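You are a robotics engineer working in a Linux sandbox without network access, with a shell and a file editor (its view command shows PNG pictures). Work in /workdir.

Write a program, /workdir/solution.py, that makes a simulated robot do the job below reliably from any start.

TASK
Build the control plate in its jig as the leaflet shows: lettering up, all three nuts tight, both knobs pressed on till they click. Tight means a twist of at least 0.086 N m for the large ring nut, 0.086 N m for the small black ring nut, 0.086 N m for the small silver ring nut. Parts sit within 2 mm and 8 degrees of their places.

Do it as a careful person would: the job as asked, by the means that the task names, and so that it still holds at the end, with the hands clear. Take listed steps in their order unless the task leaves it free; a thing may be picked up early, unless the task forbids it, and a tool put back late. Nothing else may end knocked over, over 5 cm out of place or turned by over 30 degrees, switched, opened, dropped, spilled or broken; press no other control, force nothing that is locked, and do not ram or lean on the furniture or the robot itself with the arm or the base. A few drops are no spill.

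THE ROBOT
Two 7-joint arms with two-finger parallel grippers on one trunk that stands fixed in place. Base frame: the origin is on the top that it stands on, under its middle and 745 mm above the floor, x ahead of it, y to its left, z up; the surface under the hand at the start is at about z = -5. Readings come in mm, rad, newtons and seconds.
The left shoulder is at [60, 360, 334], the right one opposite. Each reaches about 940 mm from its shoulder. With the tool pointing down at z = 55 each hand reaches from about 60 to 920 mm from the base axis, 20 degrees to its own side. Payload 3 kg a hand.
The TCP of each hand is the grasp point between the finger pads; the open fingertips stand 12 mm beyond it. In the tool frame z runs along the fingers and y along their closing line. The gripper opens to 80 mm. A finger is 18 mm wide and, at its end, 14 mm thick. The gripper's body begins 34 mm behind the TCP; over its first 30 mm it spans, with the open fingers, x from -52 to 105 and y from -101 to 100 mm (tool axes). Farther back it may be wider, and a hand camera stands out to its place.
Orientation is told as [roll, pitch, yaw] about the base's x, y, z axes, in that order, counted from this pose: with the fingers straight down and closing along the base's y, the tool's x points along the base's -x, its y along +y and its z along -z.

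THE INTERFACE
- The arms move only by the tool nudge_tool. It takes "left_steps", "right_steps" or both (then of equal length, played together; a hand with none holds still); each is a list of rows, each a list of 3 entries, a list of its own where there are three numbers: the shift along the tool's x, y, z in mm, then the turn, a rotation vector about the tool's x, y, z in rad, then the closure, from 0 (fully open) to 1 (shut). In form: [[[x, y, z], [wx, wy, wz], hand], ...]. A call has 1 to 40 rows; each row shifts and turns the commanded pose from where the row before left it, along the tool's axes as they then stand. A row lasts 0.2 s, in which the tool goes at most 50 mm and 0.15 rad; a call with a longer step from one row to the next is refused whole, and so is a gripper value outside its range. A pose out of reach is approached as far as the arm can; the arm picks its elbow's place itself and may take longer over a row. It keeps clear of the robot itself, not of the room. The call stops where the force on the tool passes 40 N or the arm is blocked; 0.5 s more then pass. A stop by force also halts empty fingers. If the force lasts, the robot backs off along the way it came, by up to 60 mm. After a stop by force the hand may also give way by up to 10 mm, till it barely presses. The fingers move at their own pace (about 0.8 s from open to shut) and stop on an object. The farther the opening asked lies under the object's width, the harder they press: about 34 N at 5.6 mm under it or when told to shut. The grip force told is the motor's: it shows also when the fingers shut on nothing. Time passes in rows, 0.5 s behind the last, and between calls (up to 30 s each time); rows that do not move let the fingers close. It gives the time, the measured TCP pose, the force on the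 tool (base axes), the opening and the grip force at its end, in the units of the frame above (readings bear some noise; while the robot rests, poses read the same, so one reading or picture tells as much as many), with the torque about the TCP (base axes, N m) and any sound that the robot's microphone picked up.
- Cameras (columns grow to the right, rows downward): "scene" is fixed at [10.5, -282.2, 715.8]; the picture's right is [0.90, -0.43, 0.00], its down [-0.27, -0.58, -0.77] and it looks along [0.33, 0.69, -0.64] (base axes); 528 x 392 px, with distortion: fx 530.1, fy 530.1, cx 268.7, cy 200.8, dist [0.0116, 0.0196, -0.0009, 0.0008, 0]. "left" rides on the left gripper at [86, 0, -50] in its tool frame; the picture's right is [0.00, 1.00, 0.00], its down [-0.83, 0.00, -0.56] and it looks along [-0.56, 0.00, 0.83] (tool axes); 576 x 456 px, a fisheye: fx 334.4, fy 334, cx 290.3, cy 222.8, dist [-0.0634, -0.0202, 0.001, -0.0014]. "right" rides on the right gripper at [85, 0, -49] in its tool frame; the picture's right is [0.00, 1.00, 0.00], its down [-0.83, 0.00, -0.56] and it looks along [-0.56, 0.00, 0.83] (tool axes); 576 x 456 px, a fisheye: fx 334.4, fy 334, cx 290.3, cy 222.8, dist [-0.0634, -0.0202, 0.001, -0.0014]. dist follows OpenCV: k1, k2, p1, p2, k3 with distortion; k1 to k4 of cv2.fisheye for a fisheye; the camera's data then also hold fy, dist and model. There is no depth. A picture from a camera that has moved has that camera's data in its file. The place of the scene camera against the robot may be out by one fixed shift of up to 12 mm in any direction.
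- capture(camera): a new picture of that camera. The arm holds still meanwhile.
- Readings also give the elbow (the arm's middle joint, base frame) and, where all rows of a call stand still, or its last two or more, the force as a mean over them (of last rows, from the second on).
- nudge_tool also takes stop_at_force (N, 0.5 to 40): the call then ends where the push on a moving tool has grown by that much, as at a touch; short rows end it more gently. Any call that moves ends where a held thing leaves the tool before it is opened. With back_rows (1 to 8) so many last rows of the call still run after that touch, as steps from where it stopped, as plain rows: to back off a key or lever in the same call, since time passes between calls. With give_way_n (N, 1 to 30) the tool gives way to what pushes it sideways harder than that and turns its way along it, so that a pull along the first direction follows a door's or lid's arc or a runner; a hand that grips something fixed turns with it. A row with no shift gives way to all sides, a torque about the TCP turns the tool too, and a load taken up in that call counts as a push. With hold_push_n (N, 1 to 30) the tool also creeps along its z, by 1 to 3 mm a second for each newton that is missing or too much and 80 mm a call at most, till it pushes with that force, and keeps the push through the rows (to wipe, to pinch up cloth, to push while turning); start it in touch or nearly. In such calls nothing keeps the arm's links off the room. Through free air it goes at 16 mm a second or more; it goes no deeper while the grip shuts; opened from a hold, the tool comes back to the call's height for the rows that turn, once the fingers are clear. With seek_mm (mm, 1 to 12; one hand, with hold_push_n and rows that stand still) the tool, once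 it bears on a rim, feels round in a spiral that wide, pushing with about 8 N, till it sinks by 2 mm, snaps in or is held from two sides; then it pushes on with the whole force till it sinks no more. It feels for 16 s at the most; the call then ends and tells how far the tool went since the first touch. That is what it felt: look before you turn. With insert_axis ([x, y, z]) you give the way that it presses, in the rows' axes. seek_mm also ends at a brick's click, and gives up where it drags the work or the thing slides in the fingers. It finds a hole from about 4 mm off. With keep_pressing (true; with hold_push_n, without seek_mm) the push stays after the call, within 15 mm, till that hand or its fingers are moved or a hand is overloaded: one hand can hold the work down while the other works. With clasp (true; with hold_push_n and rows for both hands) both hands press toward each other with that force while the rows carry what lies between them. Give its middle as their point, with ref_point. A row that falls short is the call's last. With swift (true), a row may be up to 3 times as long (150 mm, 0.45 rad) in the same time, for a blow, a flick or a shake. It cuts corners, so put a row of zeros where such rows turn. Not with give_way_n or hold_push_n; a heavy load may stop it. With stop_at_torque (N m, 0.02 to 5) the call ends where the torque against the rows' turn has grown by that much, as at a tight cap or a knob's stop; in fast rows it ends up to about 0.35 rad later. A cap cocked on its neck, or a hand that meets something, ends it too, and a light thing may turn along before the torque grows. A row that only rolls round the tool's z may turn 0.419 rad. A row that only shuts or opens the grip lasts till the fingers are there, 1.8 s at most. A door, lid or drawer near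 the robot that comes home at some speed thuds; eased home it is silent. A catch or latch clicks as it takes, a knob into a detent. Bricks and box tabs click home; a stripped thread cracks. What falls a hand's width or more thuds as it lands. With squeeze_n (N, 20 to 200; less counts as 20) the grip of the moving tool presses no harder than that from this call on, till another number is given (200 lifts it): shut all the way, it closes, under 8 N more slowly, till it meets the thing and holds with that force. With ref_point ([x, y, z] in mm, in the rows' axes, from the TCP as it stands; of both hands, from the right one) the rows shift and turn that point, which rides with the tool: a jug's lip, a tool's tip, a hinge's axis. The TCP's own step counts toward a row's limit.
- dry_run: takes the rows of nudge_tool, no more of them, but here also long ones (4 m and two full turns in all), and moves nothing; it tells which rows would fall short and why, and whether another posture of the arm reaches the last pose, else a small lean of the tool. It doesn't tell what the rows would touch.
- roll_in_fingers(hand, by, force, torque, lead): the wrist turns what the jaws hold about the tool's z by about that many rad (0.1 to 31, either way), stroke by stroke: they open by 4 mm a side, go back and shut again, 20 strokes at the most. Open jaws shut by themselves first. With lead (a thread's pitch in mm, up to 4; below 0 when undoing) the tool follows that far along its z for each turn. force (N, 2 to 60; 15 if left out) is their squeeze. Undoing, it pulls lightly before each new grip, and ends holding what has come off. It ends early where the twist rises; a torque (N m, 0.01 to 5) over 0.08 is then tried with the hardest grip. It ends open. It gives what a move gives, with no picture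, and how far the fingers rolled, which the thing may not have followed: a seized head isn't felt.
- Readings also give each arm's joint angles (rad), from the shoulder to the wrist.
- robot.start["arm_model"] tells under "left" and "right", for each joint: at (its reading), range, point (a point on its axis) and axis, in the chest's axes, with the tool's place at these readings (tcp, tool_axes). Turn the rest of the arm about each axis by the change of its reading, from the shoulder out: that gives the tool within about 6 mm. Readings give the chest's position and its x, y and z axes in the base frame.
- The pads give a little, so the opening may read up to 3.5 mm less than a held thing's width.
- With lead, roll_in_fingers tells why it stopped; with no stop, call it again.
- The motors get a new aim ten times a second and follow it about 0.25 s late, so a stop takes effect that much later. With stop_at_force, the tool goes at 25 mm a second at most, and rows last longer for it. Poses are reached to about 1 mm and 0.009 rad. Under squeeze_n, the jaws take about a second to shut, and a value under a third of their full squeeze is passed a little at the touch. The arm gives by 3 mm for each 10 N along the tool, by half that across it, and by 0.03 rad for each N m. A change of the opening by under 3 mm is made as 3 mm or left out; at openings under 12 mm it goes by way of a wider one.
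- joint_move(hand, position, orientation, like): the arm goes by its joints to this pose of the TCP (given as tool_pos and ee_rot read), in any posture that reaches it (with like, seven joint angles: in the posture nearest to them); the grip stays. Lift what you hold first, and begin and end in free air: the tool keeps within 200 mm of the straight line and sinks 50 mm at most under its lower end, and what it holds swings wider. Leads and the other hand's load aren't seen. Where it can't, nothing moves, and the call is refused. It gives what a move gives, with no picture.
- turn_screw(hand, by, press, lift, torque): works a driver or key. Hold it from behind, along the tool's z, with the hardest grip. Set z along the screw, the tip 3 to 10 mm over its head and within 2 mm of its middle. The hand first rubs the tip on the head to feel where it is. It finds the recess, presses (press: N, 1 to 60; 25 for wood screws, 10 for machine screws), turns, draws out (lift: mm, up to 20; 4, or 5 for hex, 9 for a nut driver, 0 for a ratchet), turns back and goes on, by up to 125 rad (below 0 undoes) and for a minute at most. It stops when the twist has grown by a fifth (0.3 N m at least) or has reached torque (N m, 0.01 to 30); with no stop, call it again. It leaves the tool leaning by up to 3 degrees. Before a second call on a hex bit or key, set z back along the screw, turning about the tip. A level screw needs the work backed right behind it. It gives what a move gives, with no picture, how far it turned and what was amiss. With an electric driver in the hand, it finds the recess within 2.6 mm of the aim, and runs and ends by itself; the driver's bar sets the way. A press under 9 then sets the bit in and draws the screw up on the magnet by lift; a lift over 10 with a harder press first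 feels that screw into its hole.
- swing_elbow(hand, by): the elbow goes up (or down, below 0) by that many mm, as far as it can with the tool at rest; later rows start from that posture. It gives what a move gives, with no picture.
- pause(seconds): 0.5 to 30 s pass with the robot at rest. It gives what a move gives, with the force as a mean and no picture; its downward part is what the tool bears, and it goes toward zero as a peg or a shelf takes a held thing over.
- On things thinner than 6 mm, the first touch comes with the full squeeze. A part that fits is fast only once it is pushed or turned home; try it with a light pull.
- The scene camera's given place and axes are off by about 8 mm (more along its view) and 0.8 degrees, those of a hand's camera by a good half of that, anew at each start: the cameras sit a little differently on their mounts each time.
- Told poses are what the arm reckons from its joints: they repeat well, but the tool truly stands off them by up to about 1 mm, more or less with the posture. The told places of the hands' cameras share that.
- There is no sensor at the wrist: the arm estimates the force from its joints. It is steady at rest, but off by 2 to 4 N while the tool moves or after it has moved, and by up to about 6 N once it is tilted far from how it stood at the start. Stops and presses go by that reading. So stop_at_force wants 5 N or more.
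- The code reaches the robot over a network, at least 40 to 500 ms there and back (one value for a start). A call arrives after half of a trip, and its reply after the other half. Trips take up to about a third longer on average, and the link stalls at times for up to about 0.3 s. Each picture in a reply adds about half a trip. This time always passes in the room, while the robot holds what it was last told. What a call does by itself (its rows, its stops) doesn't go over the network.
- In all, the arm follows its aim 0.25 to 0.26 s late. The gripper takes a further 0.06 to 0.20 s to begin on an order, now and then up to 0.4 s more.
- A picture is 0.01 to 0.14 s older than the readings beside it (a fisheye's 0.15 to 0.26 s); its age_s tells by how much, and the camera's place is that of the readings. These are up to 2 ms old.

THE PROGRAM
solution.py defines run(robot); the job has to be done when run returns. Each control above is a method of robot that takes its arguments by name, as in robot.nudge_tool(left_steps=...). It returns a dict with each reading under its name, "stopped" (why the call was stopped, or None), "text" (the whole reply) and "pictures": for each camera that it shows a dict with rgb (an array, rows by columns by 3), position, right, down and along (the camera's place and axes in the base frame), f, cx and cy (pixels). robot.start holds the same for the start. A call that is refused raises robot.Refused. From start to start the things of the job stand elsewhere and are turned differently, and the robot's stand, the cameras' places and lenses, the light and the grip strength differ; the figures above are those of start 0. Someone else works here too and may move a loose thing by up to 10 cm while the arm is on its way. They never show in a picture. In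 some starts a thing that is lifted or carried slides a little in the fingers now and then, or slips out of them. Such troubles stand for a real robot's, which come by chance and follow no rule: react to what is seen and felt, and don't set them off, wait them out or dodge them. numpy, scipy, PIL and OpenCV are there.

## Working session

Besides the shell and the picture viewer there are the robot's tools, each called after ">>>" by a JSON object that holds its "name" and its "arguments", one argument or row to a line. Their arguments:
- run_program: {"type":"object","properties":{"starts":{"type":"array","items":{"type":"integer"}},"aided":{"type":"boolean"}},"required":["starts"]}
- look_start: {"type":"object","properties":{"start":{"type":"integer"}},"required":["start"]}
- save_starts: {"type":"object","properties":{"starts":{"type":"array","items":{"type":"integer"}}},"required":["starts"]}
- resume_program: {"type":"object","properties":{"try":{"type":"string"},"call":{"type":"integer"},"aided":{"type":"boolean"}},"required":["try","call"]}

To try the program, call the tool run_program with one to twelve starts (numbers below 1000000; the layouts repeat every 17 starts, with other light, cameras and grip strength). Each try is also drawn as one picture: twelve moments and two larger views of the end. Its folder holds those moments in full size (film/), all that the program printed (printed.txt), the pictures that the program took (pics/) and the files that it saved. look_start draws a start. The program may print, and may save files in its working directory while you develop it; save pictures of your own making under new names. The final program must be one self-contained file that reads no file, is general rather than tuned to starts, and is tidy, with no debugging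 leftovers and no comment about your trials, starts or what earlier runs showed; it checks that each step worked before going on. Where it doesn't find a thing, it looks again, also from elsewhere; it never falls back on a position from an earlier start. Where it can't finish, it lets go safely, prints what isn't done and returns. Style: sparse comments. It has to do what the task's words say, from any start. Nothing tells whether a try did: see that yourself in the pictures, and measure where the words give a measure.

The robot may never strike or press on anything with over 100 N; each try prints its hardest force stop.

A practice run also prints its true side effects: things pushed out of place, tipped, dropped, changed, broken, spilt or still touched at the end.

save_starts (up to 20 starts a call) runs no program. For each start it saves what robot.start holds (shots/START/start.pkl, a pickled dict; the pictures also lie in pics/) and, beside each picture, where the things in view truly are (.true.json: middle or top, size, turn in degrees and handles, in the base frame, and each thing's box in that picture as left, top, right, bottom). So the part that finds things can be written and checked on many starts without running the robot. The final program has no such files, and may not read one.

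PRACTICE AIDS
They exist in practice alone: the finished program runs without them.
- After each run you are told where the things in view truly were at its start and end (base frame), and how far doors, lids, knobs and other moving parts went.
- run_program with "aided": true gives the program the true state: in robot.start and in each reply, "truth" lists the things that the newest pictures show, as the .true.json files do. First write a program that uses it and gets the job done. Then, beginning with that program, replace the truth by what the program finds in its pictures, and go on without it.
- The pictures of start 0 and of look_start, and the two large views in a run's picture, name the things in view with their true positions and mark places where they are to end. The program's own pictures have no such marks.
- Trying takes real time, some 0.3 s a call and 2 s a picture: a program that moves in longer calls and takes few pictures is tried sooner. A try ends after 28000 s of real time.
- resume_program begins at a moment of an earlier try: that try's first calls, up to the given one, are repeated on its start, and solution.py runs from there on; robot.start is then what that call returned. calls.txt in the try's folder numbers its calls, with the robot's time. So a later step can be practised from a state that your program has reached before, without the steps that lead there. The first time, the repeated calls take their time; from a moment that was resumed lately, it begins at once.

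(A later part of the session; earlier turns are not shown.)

```bash
cd /workdir && ls && wc -l src/*.py solution.py && cat d.sh && cat dev/spy.py
```

```text
__pycache__
b.sh
d.sh
dev
lg.sh
lq.sh
lr.sh
pics
r.sh
runs
shots
solution.py
src
start0
tmp
   337 src/p1.py
   217 src/p2.py
   177 src/p3.py
   205 src/p4.py
   227 src/p5.py
   183 src/p6.py
   438 src/p7.py
  1873 solution.py
  3657 total
cd /workdir; cat src/p?.py dev/spy.py $1 > solution.py; python3 -m py_compile solution.py

import pickle, time
np.set_printoptions(precision=3,suppress=True,linewidth=200)
class Spy:
    def __init__(s,robot):
        s.r=robot; s.start=robot.start; s.Refused=robot.Refused; s.n=0; s.f=open('log.txt','w'); s.last=robot.start; s.meta={0:s.slim(robot.start)}; s.T={}
        s.tr(robot.start); s.t0=time.time()
    def slim(s,r): return {k:v for k,v in r.items() if k.startswith('left_') or k in('truth','time_s')}
    def tr(s,r):
        for t in r.get('truth') or []: s.T[t['name']]=t
    def log(s,*a): builtins.print(*a,file=s.f,flush=True)
    def __getattr__(s,name):
        def call(**k):
            d={a:(np.round(b,3).tolist() if a not in('hand','camera') and not isinstance(b,bool) else b) for a,b in k.items() if not a.endswith('steps') and a!='hand'}
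            for a in k:
                if a.endswith('steps'): d[a[0]]=(len(k[a]),np.sum([r[0] for r in k[a]],0).round(1).tolist(),np.sum([r[1] for r in k[a]],0).round(3).tolist(),round(k[a][-1][2],2))
            try: r=getattr(s.r,name)(**k)
            except s.r.Refused as e:
                s.log('   REFUSED',name,d,e,'from',s.last['left_joint angles']); raise
            s.n+=1; s.tr(r)
            if name=='dry_run':
                if 'short' in r['text']: s.log(s.n,'dry',d,r['text'])
            elif name=='capture':
                s.meta[s.n]=dict(s.slim(s.last),truth=r.get('truth')); s.log(s.n,'capture',d)
                pickle.dump(dict(s.meta[s.n],pictures=r['pictures']),open('c%03d.pkl'%s.n,'wb'))
            else:
                s.last=r
                extra=[l for l in r['text'].split('\n') if not l.startswith(('left_','right_','chest','time_s','left joints allow','right joints allow'))]
                s.log(s.n,name,d,'->t',r['time_s'],'p',r['left_tool_pos'],r['left_ee_rot'],'F',r['left_ft_force'],'T',r['left_ft_torque'][2],'w',r['left_opening'],r['left_finger_force'],'q',np.round(r['left_joint angles'],2).tolist(),*extra)
            return r
        return call
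TN={'toggle switch':'toggle switch','blue pot':'blue volume pot','green pot':'green tone pot','plate':'brass control plate','large nut':'large ring nut','black nut':'small black ring nut','silver nut':'small silver ring nut','black knob':'black dome knob','cream knob':'cream dome knob'}
def true_jig(T):
    j=T['alloy jig']; return Pose([*j['centre'][:2],j['foot_top_z'][0]],rz(np.radians(j['yaw'])))
def true_foot(T):
    l=T['control plate leaflet']; return Pose([*l['centre'][:2],l['foot_top_z'][0]],rz(np.radians(l['yaw'])))@Pose([0,-97,0])
def true_pose(T,part):
    t=T[TN[part.name]]; P=Pose([*t['centre'][:2],t['foot_top_z'][0]],rz(np.radians(t['yaw'])))
    return P@Pose([0,3.2,0]) if part.kind=='pot' else P

import builtins
def pd(A,B): d=A.inv@B; return np.r_[d.p,np.degrees(rotvec(d.R))].round(1).tolist()
def desc(P):
    R=P.R; lean=np.degrees(np.arctan2(R[2,0],-R[2,2])); yaw=np.degrees(np.arctan2(-R[0,1],R[1,1])); return '(%.0f %.0f %.0f y%.0f l%.0f)'%(*P.p,yaw,lean)
SPY=[None]; JOB=[None]; EV=[]
def L(*a): SPY[0].log('   ##',*a)
def print(*a): builtins.print('[%d]'%SPY[0].n,*a); L('PRINT',*a)
def pk(P): return None if P is None else (P.p,P.R)
def hook(cls,name,after):
    f=getattr(cls,name); static=isinstance(cls.__dict__.get(name),staticmethod)
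    def g(*a,**k):
        r=f(*a,**k)
        try: after(r,*a)
        except Exception as e: L('HOOK FAILED',name,repr(e))
        return r
    setattr(cls,name,staticmethod(g) if static else g)
def tr(part):
    t=SPY[0].T.get(TN[part.name]); return '' if t is None else 'TRUE %s y%s t%s %s'%(t['centre'],t['yaw'],t['tilt'],t['foot_top_z'])
def state(job):
    if job.jig is not None: pickle.dump(dict(cal=[pk(m) for m in (job.eye.told_mount,job.eye.mount,job.jig,job.foot)],parts=[pk(p.pose) for p in job.parts],proud=[p.proud for p in job.parts],gain=job.eye.gain),open('s%03d.pkl'%SPY[0].n,'wb'))
def _look(v,eye): v.n=SPY[0].n
hook(Eye,'look',_look)
def _cal(r,eye,views,jigs):
    L('cal',np.round(r,2),(eye.mount.p-eye.told_mount.p).round(1),rotvec(eye.mount.R@eye.told_mount.R.T)); pickle.dump([pk(m) for m in (eye.told_mount,eye.mount,fit(views[1],JIG,jigs[1],LEVEL)[0])],open('cal.pkl','wb'))
hook(Eye,'calibrate',_cal)
def _plan(t,job,part,*a):
    state(job); L('PLAN',part.name,*([None] if t is None else ['cost %.1f w %.1f dare %d'%(t.cost,t.grip.width,job.room.daring),t.grip.tool.p.round(),desc(part.pose@t.grip.tool),desc(job.jig@t.goal@t.grip.tool),t.final,t.goal.p.round(),'tilt %.0f'%np.degrees(t.goal.tilt)]))
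hook(Job,'next_transfer',_plan)
hook(Bench,'resolve',lambda r,job,views,part,near: L('resolve',[v.n for v in views],'%.2f'%r[1],r[0].p.round(1),'tilt %.0f'%np.degrees(r[0].tilt)))
_fit=fit; FITS=[]
def fit(view,shape,pose,spread,*a,**k):
    P,s=_fit(view,shape,pose,spread,*a,**k); FITS.append(round(s,2)); return P,s
def _bel(r,job,view,part,pose,score,*a):
    L('seen' if r else 'NOTSEEN',part.name,'c%d'%view.n,round(score,2),pose.p.round(1),'yaw %.1f tilt %.1f'%(np.degrees(pose.yaw),np.degrees(pose.tilt)),tr(part)); EV.append(('seen',view.n,part.name,pk(pose),score,r))
hook(Job,'accept',_bel)
hook(Bench,'over_seat',lambda r,job,view,part: L('over_seat',part.name,'score %.2f proud %.1f'%r[1:]))
def _ih(r,job,view,part,tool): L('in hand',part.name,pd(tool,r),FITS[-4:],tr(part)); EV.append(('hand',view.n,part.name,pk(tool),pk(r)))
hook(Job,'in_hand',_ih)
LJ=[None]
hook(Bench,'refit_jig',lambda r,job,*a: (L('jig',pd(job.jig,r),FITS[-1]),LJ.__setitem__(0,r)))
hook(Job,'put',lambda r,job,part,t,tool: L('put',part.name,pd(LJ[0]@t.goal if t.final else job.jig@t.goal,job.arm.pose@r.inv)))
hook(Job,'build',lambda r,job,part: r and (L('BUILT',part.name,tr(part)),state(job)))
hook(Job,'__init__',lambda r,job,robot: JOB.__setitem__(0,job))
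_run=run
def run(robot):
    SPY[0]=Spy(robot)
    try: _run(SPY[0])
    finally: pickle.dump(EV,open('ev.pkl','wb'))
    JOB[0].eye.look(); print('real %.0f s'%(time.time()-SPY[0].t0))
```

```bash
cd /workdir && cat src/p7.py
```

```text
# ---------------------------------------------------------------- the job

OVERVIEWS = [Pose([400, 330, 340], downward(0, 0.6)), Pose([330, 170, 340], downward(0, 0.4)),
             Pose([330, 380, 340], downward(-0.8, 0.2))]
TWISTS, STROKES, THREAD, LEANS = (0.12, 0.105, 0.095), (1.3, 1.0, 0.7, 0.4), 0.75, (0, -0.1, 0.1)


def aimed(target, yaw, lean, distance):
    """The tool pose at which the camera sees a point from that far, clear of the fingers."""
    R = downward(yaw, lean)
    return Pose(target - R @ (distance * np.array([-0.43, 0, 0.903]) + [86, 0, -50]), R)


class Job(Bench):
    def __init__(self, robot):
        super().__init__()
        self.robot, self.arm = robot, Arm(robot, self.room)
        self.eye = Eye(robot, self.arm)
        self.doubtful = self.arm.pose

    def look_at(self, target, distance, lean, opening=60, unlike=None):
        """A picture of a point from a handy side; with unlike, from another side than that view."""
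        options = []
        for yaw, other, extra in product(ANY_WAY[::2], (-0.15, 0.1, 0.35, 0.6, 0.85), (0, 35, 90)):
            pose = aimed(target, yaw, other, distance + extra)
            roomy = pose.p[2] > self.jig.p[2] + 62 and norm((pose.p - SHOULDER)[:2]) > 125 + opening / 2
            if roomy and self.room.clear(hand_points(opening), [pose], 13):
                alike = 0 if unlike is None else 8 * max(0, pose.R[:, 1] @ unlike.tool.R[:, 1])
                options.append((self.room.effort(pose) + 6 * abs(other - lean) + extra / 10 + alike, pose))
        for cost, pose in sorted(options, key=first)[:6]:
            with suppress(OutOfReach):
                self.arm.visit(pose, opening=opening)
                return self.eye.look()
        raise OutOfReach("there is no view of %s" % target.round())

    def park_right_arm(self):
        start = told_pose(self.robot.start, "right")
        high, aside = Pose([*start.p[:2], 420], start.R), Pose([480, -380, 420], start.R)
        self.robot.nudge_tool(right_steps=rows_between(start, high, 0, 40) + rows_between(high, aside, 0, 40))

    def survey(self):
        """Finds the jig, the leaflet and the parts that have no place of their own."""
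        self.park_right_arm()
        leftmost = (ball_centres(self.arm.q[None])[0, :, 1] + RADII).max()
        self.room.add("side wall", Pose(), [-900, max(525, leftmost + 18), -100], [900, 2000, 1500])
        self.room.add("back wall", Pose(), [580, -900, -100], [2000, 900, 1500])
        wide = next((view for view in self.wide_views(None) if self.find_jig(view)), None)
        if wide is None:
            raise Lost("the jig is not in sight")
        self.eye.balance(wide, self.jig)
        self.set_leaflet(self.spot_leaflet(wide))
        for part in self.parts:
            self.set_part(part, part.home and self.jig @ part.home)
        for part in self.parts:
            if part.pose is None:
                self.search(part, wide)

    def find_jig(self, wide):
        """Measures the jig from close by, and with it how the camera sits on the hand."""
        jig, score = self.spot_jig(wide)
        if score < 0.6:
            return False
        self.set_jig(jig.raised(10))
        self.set_leaflet(jig @ Pose([0, 110, -BOARD_DROP]))
        views = [self.look_at(jig([0, 0, JIG_TOP]), 175, 0.6, 40)]
        views.append(self.look_at(jig([0, 0, JIG_TOP]), 160, 0.35, 14, views[0]))
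        self.eye.find_pads(views + [wide])
        jig = self.spot_jig(wide)[0]
        jigs = [fit(view, JIG, jig, LEVEL, (), (12, 8, 5, 3))[0] for view in views]
        scores = self.eye.calibrate(views + [wide], jigs)
        self.set_jig(fit(views[1], JIG, jigs[1], LEVEL)[0])
        return min(scores) > 0.5

    def wide_views(self, near):
        if near is not None:
            with suppress(OutOfReach):
                view = self.look_at(near, 230, 0.35, 80)
                yield view
                yield self.look_at(near, 230, 0.1, 80, view)
        for pose in OVERVIEWS:
            with suppress(OutOfReach):
                self.arm.visit(pose, opening=80)
                yield self.eye.look()

    def search(self, part, *views):
        """Looks for a part from afar, then from close by wherever it may be."""
        near, radius = (self.jig.p, 600) if part.last_seen is None else (part.last_seen, 120)
        tried = []
        for view in chain(views, self.wide_views(part.last_seen)):
            guesses = []
            for strength, place in self.leads(view, part, near, radius, 3 if part.kind in ("pot", "plate") else 12):
                pose, score = self.recognise(view, part, place)
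                if not self.is_post(part, pose):
                    guesses.append((score + 0.4 * strength, pose(part.shape.middle)))
            if part.home:
                guesses.append((self.refine(view, part, self.jig @ part.home)[1] + 0.2, self.jig(part.home(part.shape.middle))))
            fresh = (middle for _, middle in sorted(guesses, key=first, reverse=True)
                     if all(norm(middle - point) > 10 for point in tried))
            for middle in islice(fresh, 2):
                tried.append(middle)
                with suppress(OutOfReach):
                    if self.inspect(part, middle):
                        return
            radius *= 1.5
        raise Lost("the %s is nowhere to be seen" % part.name)

    def inspect(self, part, near):
        """Looks closely for a part near a point, from a second side too unless the first look settles it."""
        view = self.look_at(near, 120 + part.shape.radius, -0.15)
        pose, score = self.identify(view, part, near)
        if norm((self.jig(part.seat.p) - near)[:2]) < 35 and self.seated(view, part, score - 0.1):
            return True
        if part.kind == "pot" and self.accept(view, part, pose, score, 0.64):
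            return True
        other = self.look_at(near, 120 + part.shape.radius, -0.15, unlike=view)
        fits = [fit(view, part.shape, start, part.freedom(RESTING), self.others(part), also=[other])
                for start in (pose, self.identify(other, part, near)[0])]
        pose, score = self.resolve([view, other], part, near)
        pose, score = max(fits + [(pose, score - 0.05)], key=second)
        if part.period == PI and pose.R[:, 0] @ self.jig.R[:, 0] < 0:
            pose = pose @ Pose(R=rz(PI))
        return self.accept(view, part, pose, score, 0.5)

    def accept(self, view, part, pose, score, enough=None):
        """Notes a fit as the part's pose if the picture bears it out, else notes the part as lost."""
        good = (score > (enough or (0.47 if part.kind == "nut" else 0.4)) and not self.is_post(part, pose)
                and shows_colour(view, part.shape, pose, part.colour))
        self.set_part(part, pose if good else None)
        return good

    def seated(self, view, part, rival=0.0):
        pose, score, proud = self.over_seat(view, part)
        good = self.accept(view, part, pose, score * (score > rival and proud < part.slack))
        part.proud = proud if good else None
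        if good:
            self.room.place(part, self.jig @ part.seat)
        return good

    def arrival(self, part, transfer, tool):
        """The hand's poses at the end of a transfer."""
        last = self.jig @ transfer.goal @ tool
        return [last.raised(transfer.height)] + (Planner(self.room, self.jig, part).turns(last) if transfer.final else [last])

    def pick(self, part, transfer):
        """Takes a part; returns the hand's pose in its frame."""
        arm, planned, grip = self.arm, part.pose, transfer.grip
        self.set_part(part, None)
        arrival = self.arrival(part, transfer, grip.tool)
        loaded = np.vstack([hand_points(grip.width), grip.tool.inv(part.shape.hull)])
        way = arm.low_way(planned.raised(LIFT) @ grip.tool, arrival, loaded)
        self.set_part(part, planned)
        poses = [planned @ grip.clear, planned @ grip.tool]
        try:
            arm.visit(*poses, *(way and way + arrival), opening=grip.width + GAP)
        except OutOfReach:
            arm.visit(*poses, opening=grip.width + GAP)
        view = self.eye.look()
        pose, score = self.refine(view, part, planned)
        if (not self.accept(view, part, pose, score) or norm(pose.R - planned.R) > 0.4 or norm(pose.p - planned.p) > 7
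                or (pose.apart(planned) > 3 and not self.planner(part).has_room(pose, grip, LIFT))):
            raise Trouble("the %s is not where it was" % part.name)
        arm.line(pose @ grip.clear)
        grasp = pose @ grip.tool
        self.set_part(part, None)
        tips = grasp(grid([-9, 9], [-10, 10], [12]))
        if (tips - self.on_ground(tips))[:, 2].min() < 1.6:
            touched = arm.feel(grasp @ Pose([0, 0, 3.5]))
            if touched and arm.pose.p[2] < grasp.p[2] + 2:
                arm.nudge(rows_between(arm.aim, arm.aim.raised(0.3), arm.closure, 1))
        else:
            arm.feel(grasp)
        if grasp.inv(arm.pose.p)[2] < -3.5:
            arm.line(pose @ grip.clear)
            raise OutOfReach("the fingers met something beside the %s" % part.name)
        arm.jaws(0, part.squeeze)
        arm.load, arm.taken_at = grip.tool.inv(part.shape.hull), arm.pose
        if abs(arm.opening - grip.width + 0.5) > 3:
            self.let_go(grip.width + GAP, norm(grip.tool.p - grip.clear.p))
            raise Trouble("the grip on the %s is not as planned" % part.name)
        tool = pose.inv @ arm.pose
        tool = tool @ Pose([0, tool.inv(grip.tool.p)[1], 0])
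        arm.line(arm.aim.raised(LIFT))
        return tool

    def let_go(self, opening, back):
        """Opens the fingers and draws them back, as far as the arm can."""
        self.arm.load = NOTHING
        self.arm.jaws(min(opening, 80))
        with suppress(OutOfReach):
            self.arm.line(self.arm.aim @ Pose([0, 0, -back]))

    def in_hand(self, view, part, tool):
        """Measures the hand's pose in the frame of the part that it holds."""
        held, pad = view.tool @ tool.inv, view.tool @ Pose([0, 0, 6])
        twirls = np.r_[-0.4:0.41:0.2] if part.kind in ("pot", "switch") else [0]
        fits = [fit(view, part.shape, held, part.freedom([.5, .5, .3, .002, .002, .01]))]
        starts = [pad @ Pose(R=ry(swing)) @ pad.inv @ held @ Pose(R=rz(twirl))
                  for swing in np.r_[-0.6:0.61:0.1] for twirl in twirls]
        shifts = grid(np.r_[-7:7.1:0.7], [0], np.r_[-4:8.1:0.7]) @ view.tool.R.T
        for _, start in scan(view, part.shape, starts, shifts, 2)[:4]:
            axes = np.c_[np.cross(view.tool.R[:, 1], start.R[:, 2]), view.tool.R[:, 1], start.R[:, 2]]
            pose, score = fit(view, part.shape, start, [2, .5, 2, .003, .1, .003 + max(twirls) / 8], axes=axes)
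            fits.append((pose, score - 0.06 - 0.01 * norm(pose.p - held.p)))
        pose, score = max(fits, key=second)
        if score < 0.4:
            raise Trouble("the %s does not sit in the fingers as it should" % part.name)
        return pose.inv @ view.tool

    def put(self, part, transfer, tool):
        """Sets the held part down, looking anew before each try."""
        arm, goal, height = self.arm, transfer.goal, transfer.height
        arm.bring(*self.arrival(part, transfer, tool))
        slack, may_hang = part.slack if transfer.final else 4.0, transfer.final and part.kind == "plate"
        for attempt in range(4):
            view = self.eye.look()
            if abs(arm.opening - transfer.grip.width + 0.5) > 3:
                raise Trouble("the %s has slipped" % part.name)
            tool = self.in_hand(view, part, tool)
            jig = self.refit_jig(view, (part.shape, view.tool @ tool.inv)) if transfer.final else self.jig
            target = jig @ goal @ tool
            arm.line(target.raised(height - 2), 0.3)
            # Each short leg takes out some of the arm's sideways error.
            any(arm.feel(target.raised(rise), 6) for rise in (19, 15.5, 13, 11, -8) if rise < height - 2.5)
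            if attempt and arm.pose.p[2] - target.p[2] > slack:
                arm.nudge(arm.still(3), hold_push_n=8, seek_mm=2, insert_axis=(-arm.pose.R[2]).tolist())
            if arm.pose.p[2] - target.p[2] < slack and not (may_hang and self.over_seat(self.eye.look(), part)[2] > slack):
                return tool
            arm.line(target.raised(height))
        raise Trouble("the %s does not go into its place" % part.name)

    def next_transfer(self, part, to_seat):
        """Plans with wide margins first."""
        for self.room.daring, stages in ((-5, 2), (0, 3), (7, 4))[part.kind != "pot":]:
            transfer = self.planner(part).plan(part.pose, stages, to_seat=to_seat)
            if transfer:
                self.room.daring = max(self.room.daring, 0)
                return transfer
        barred, part.barred = part.barred, []
        raise (Trouble if barred or self.drag(part) else Lost)("the hand cannot get at the %s" % part.name)

    def drag(self, part):
        """Draws a part toward open ground under the shut fingertips; tells whether there was a way to."""
        arm, way = self.arm, self.planner(part).way_to_drag(part.pose)
        if way:
            arm.visit(way[0].raised(12), *way, opening=0)
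            self.set_part(part, None)
            part.last_seen += way[1].p - way[0].p
            arm.feel(way[0].raised(-8))
            arm.nudge(rows_between(arm.aim, arm.aim.raised(-1.3), arm.closure, 1))
            arm.nudge(rows_between(*way, arm.closure, 2), stop_at_force=12)
            arm.nudge(rows_between(arm.aim, arm.aim.raised(12), arm.closure, 4))
        return bool(way)

    def carry(self, part, to_seat=True):
        """One transfer of a part."""
        arm, transfer = self.arm, self.next_transfer(part, to_seat)
        arm.leave()
        self.doubtful = part.pose @ transfer.grip.tool
        tool = self.pick(part, transfer)
        self.doubtful, arm.sounds = self.jig @ transfer.goal @ transfer.grip.tool, ""
        tool = self.put(part, transfer, tool)
        pose, arm.load = arm.pose @ tool.inv, NOTHING
        part.last_seen = pose(part.shape.middle)
        if transfer.final and part.kind == "nut":
            self.catch_thread(self.stroke(), tool.inv.p)
        self.let_go(transfer.grip.width + GAP, norm(transfer.grip.tool.p - transfer.grip.clear.p))
        view = self.eye.look()
        if part.round:
            pose = Pose(self.on_ground(pose.p))
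        if not (self.seated(view, part) if transfer.final else self.accept(view, part, *self.refine(view, part, pose))):
            raise Trouble("the %s did not stay where it was put" % part.name)

    def stroke(self):
        """How far the hand can turn clockwise from here."""
        return next((angle for angle in STROKES if self.arm.suits(self.arm.aim @ Pose(R=rz(angle)))), 0.0)

    def catch_thread(self, angle, centre=(0, 0)):
        """Turns the held nut under a light push."""
        self.arm.nudge([[[0, 0, 0], [0, 0, angle / 7], 1.0]] * 7, hold_push_n=4, ref_point=[*centre[:2], 0])

    def hover(self, part, stances, opening):
        """Holds the hand over a seated part and measures it. A stance is a pose over the part and one to work on it,
        both from the part's place; the handiest one is returned as it is for the part as measured."""
        arm, planner = self.arm, Planner(self.room, self.jig, part)

        def placed(stance):
            return [pose.moved(part.pose.p) for pose in stance]

        def cost(stance):
            above, at = placed(stance)
            turning = 2 * planner.stroke(at)[1] if part.kind == "nut" else 0
            return planner.effort(above) + planner.effort(at) + turning + 0.3 * norm(at.R - arm.aim.R) + 25 * (PI - above.tilt)

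        stance = min(stances, key=cost)
        above, at = placed(stance)
        self.doubtful = at
        arm.jaws(opening)
        arm.bring(above, *planner.turns(at))
        if not self.seated(self.eye.look(), part):
            raise Trouble("the %s is not on its place" % part.name)
        return placed(stance)

    def roll(self, nut, pose, twist):
        """One stroke on a nut from a pose, with no twist under a push. Returns the angle and whether the nut withstood it."""
        arm = self.arm
        arm.line(pose, 0.4)
        if self.stroke() < STROKES[0]:
            arm.swivel(Planner(self.room, self.jig, nut).turns(pose)[1:])
            arm.line(pose, 0.4)
        angle = self.stroke()
        if not angle:
            raise OutOfReach("the hand cannot turn the %s" % nut.name)
        if twist is None:
            arm.jaws(0, nut.squeeze)
            self.catch_thread(angle)
            arm.jaws(nut.holds[0].width + GAP)
            return angle, False
        reply = self.robot.roll_in_fingers(hand="left", by=angle, force=15, torque=twist, lead=THREAD)
        arm.closure = float(1 - reply["left_opening"] / 80)
        stopped = arm.note(reply)
        if "blocked" in stopped or norm(arm.pose.p - pose.p) > 4:
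            raise OutOfReach("the hand strayed while it turned the %s" % nut.name)
        return angle, "twist" in stopped

    def tighten(self, nut):
        """Rolls a nut down its thread, centring the hand anew now and then, till it withstands the twist twice."""
        arm, idle = self.arm, 0.0
        stances = [(Pose([0, 0, 35], downward(yaw, lean)), Pose([0, 0, 13], downward(yaw))) for yaw in ANY_WAY for lean in LEANS]
        for _ in range(12):
            above, pose = self.hover(nut, stances, nut.holds[0].width + GAP)
            arm.line(above, 0.5)
            if arm.feel(pose) and arm.pose.p[2] > pose.p[2] + 2:
                raise Trouble("the fingers met something beside the %s" % nut.name)
            rolled = stops = 0
            while stops < 2 and (rolled < 14 or stops):
                sunk = rolled / (2 * PI) * THREAD
                # Once the nut is down and no stop comes, the fingers slip: less twist is asked.
                twist = None if nut.proud > 4 and rolled < 3 else TWISTS[min(int(idle / 14), len(TWISTS) - 1)]
                angle, tight = self.roll(nut, pose.raised(-min(sunk, nut.proud)), twist)
                rolled, stops, idle = rolled + angle, (stops + 1) * tight, idle + angle * (nut.proud - sunk < 0.5)
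            arm.line(pose)
            arm.line(above)
            if stops and self.seated(self.eye.look(), nut) and nut.proud < 2:
                return
        raise Lost("the %s does not get tight" % nut.name)

    def press(self, knob):
        """Presses a knob with the shut fingertips, harder and harder, till it clicks."""
        arm = self.arm
        if "snap" not in arm.sounds:
            tips = [Pose([0, 0, knob.shape.high[2]], downward(yaw, lean)) @ Pose([7 * np.sign(lean), 0, -12])
                    for yaw in ANY_WAY for lean in LEANS]
            above, pose = self.hover(knob, [(pose.raised(22), pose) for pose in tips], 0)
            arm.line(pose.raised(10), 0.5)
            arm.feel(pose.raised(-4))
            for push in (20, 30):
                if "snap" not in arm.sounds:
                    arm.nudge(arm.still(8), hold_push_n=push)
            if "snap" not in arm.sounds:
                arm.nudge([[[0, 0, 0.3], [0, 0, 0], 1.0]] * 40, stop_at_force=33)
            arm.nudge(rows_between(arm.aim, arm.aim.raised(12), arm.closure, 4))
            arm.line(above)
        if "snap" not in arm.sounds:
            raise Trouble("the %s did not click" % knob.name)

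    def secure(self, part):
        return not self.gets_barred(part) or self.carry(part, to_seat=False)

    def build(self, part):
        if part.proud is None:
            self.carry(part)
        if part.proud is not None and part.round:
            (self.tighten if part.kind == "nut" else self.press)(part)
        return part.proud is not None

    def persist(self, step, part):
        """Repeats a step till it tells that it is done, finding the part anew where a mishap has moved it."""
        for _ in range(14):
            try:
                if part.pose is None:
                    self.search(part)
                if step(part):
                    return
            except (Trouble, self.robot.Refused) as why:
                if len(self.arm.load):
                    with suppress(Trouble):
                        self.set_aside(part)
                if isinstance(why, Lost):
                    raise
                if isinstance(why, OutOfReach):
                    part.barred.append(self.doubtful)
                print("Trying again: %s." % why)
        raise Lost("the %s could not be fitted" % part.name)

    def havens(self, part):
        """Poses from which the load may be lowered: where it was taken, and over open places."""
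        arm, poses = self.arm, []
        places = self.jig(grid(np.r_[-200:261:20], np.r_[-60:61:15], [0]))
        costs = norm(places - arm.aim.p, axis=1) / 60 - self.room.distance(places + [0, 0, 70], 70.0)
        for place, R in product(places[np.argsort(costs)[:8]], (arm.aim.R, arm.taken_at.R)):
            held = arm.load @ R.T
            poses.append(Pose(place - np.r_[(held.min(0) + held.max(0))[:2] / 2, (arm.points @ R[2]).min() - 10], R))
        poses, back = sorted(poses, key=lambda p: self.room.effort(p) + norm(p.R - arm.aim.R))[:6:2], [arm.taken_at.raised(44)]
        return back + poses if part.kind == "plate" or norm((arm.aim.p - back[0].p)[:2]) < 5 else poses + back

    def set_aside(self, part):
        """Frees the hand after a mishap; what it still holds, perhaps lower than before, is set down by touch."""
        arm, load = self.arm, self.arm.load
        arm.load = NOTHING
        arm.jaws(0, part.squeeze)
        arm.load = np.vstack([load, load - 25 * arm.pose.R[2]])
        for pose in self.havens(part):
            with suppress(Trouble):
                if arm.opening > 2:
                    arm.bring(pose)
                    arm.feel(pose.raised(-46))
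                break
        part.last_seen = self.on_ground(arm.pose.p)
        self.let_go(arm.opening + GAP, 30)


def run(robot):
    job = Job(robot)
    left = list(job.parts)
    try:
        job.survey()
        for part in job.parts:
            if part.kind == "pot":
                job.persist(job.secure, part)
        while left:
            job.persist(job.build, left[0])
            left.pop(0)
    except (Trouble, robot.Refused) as why:
        print("Stopped: %s. Not fitted: %s." % (why, ", ".join(part.name for part in left)))
    with suppress(Trouble, robot.Refused):
        job.arm.visit(OVERVIEWS[0])
```

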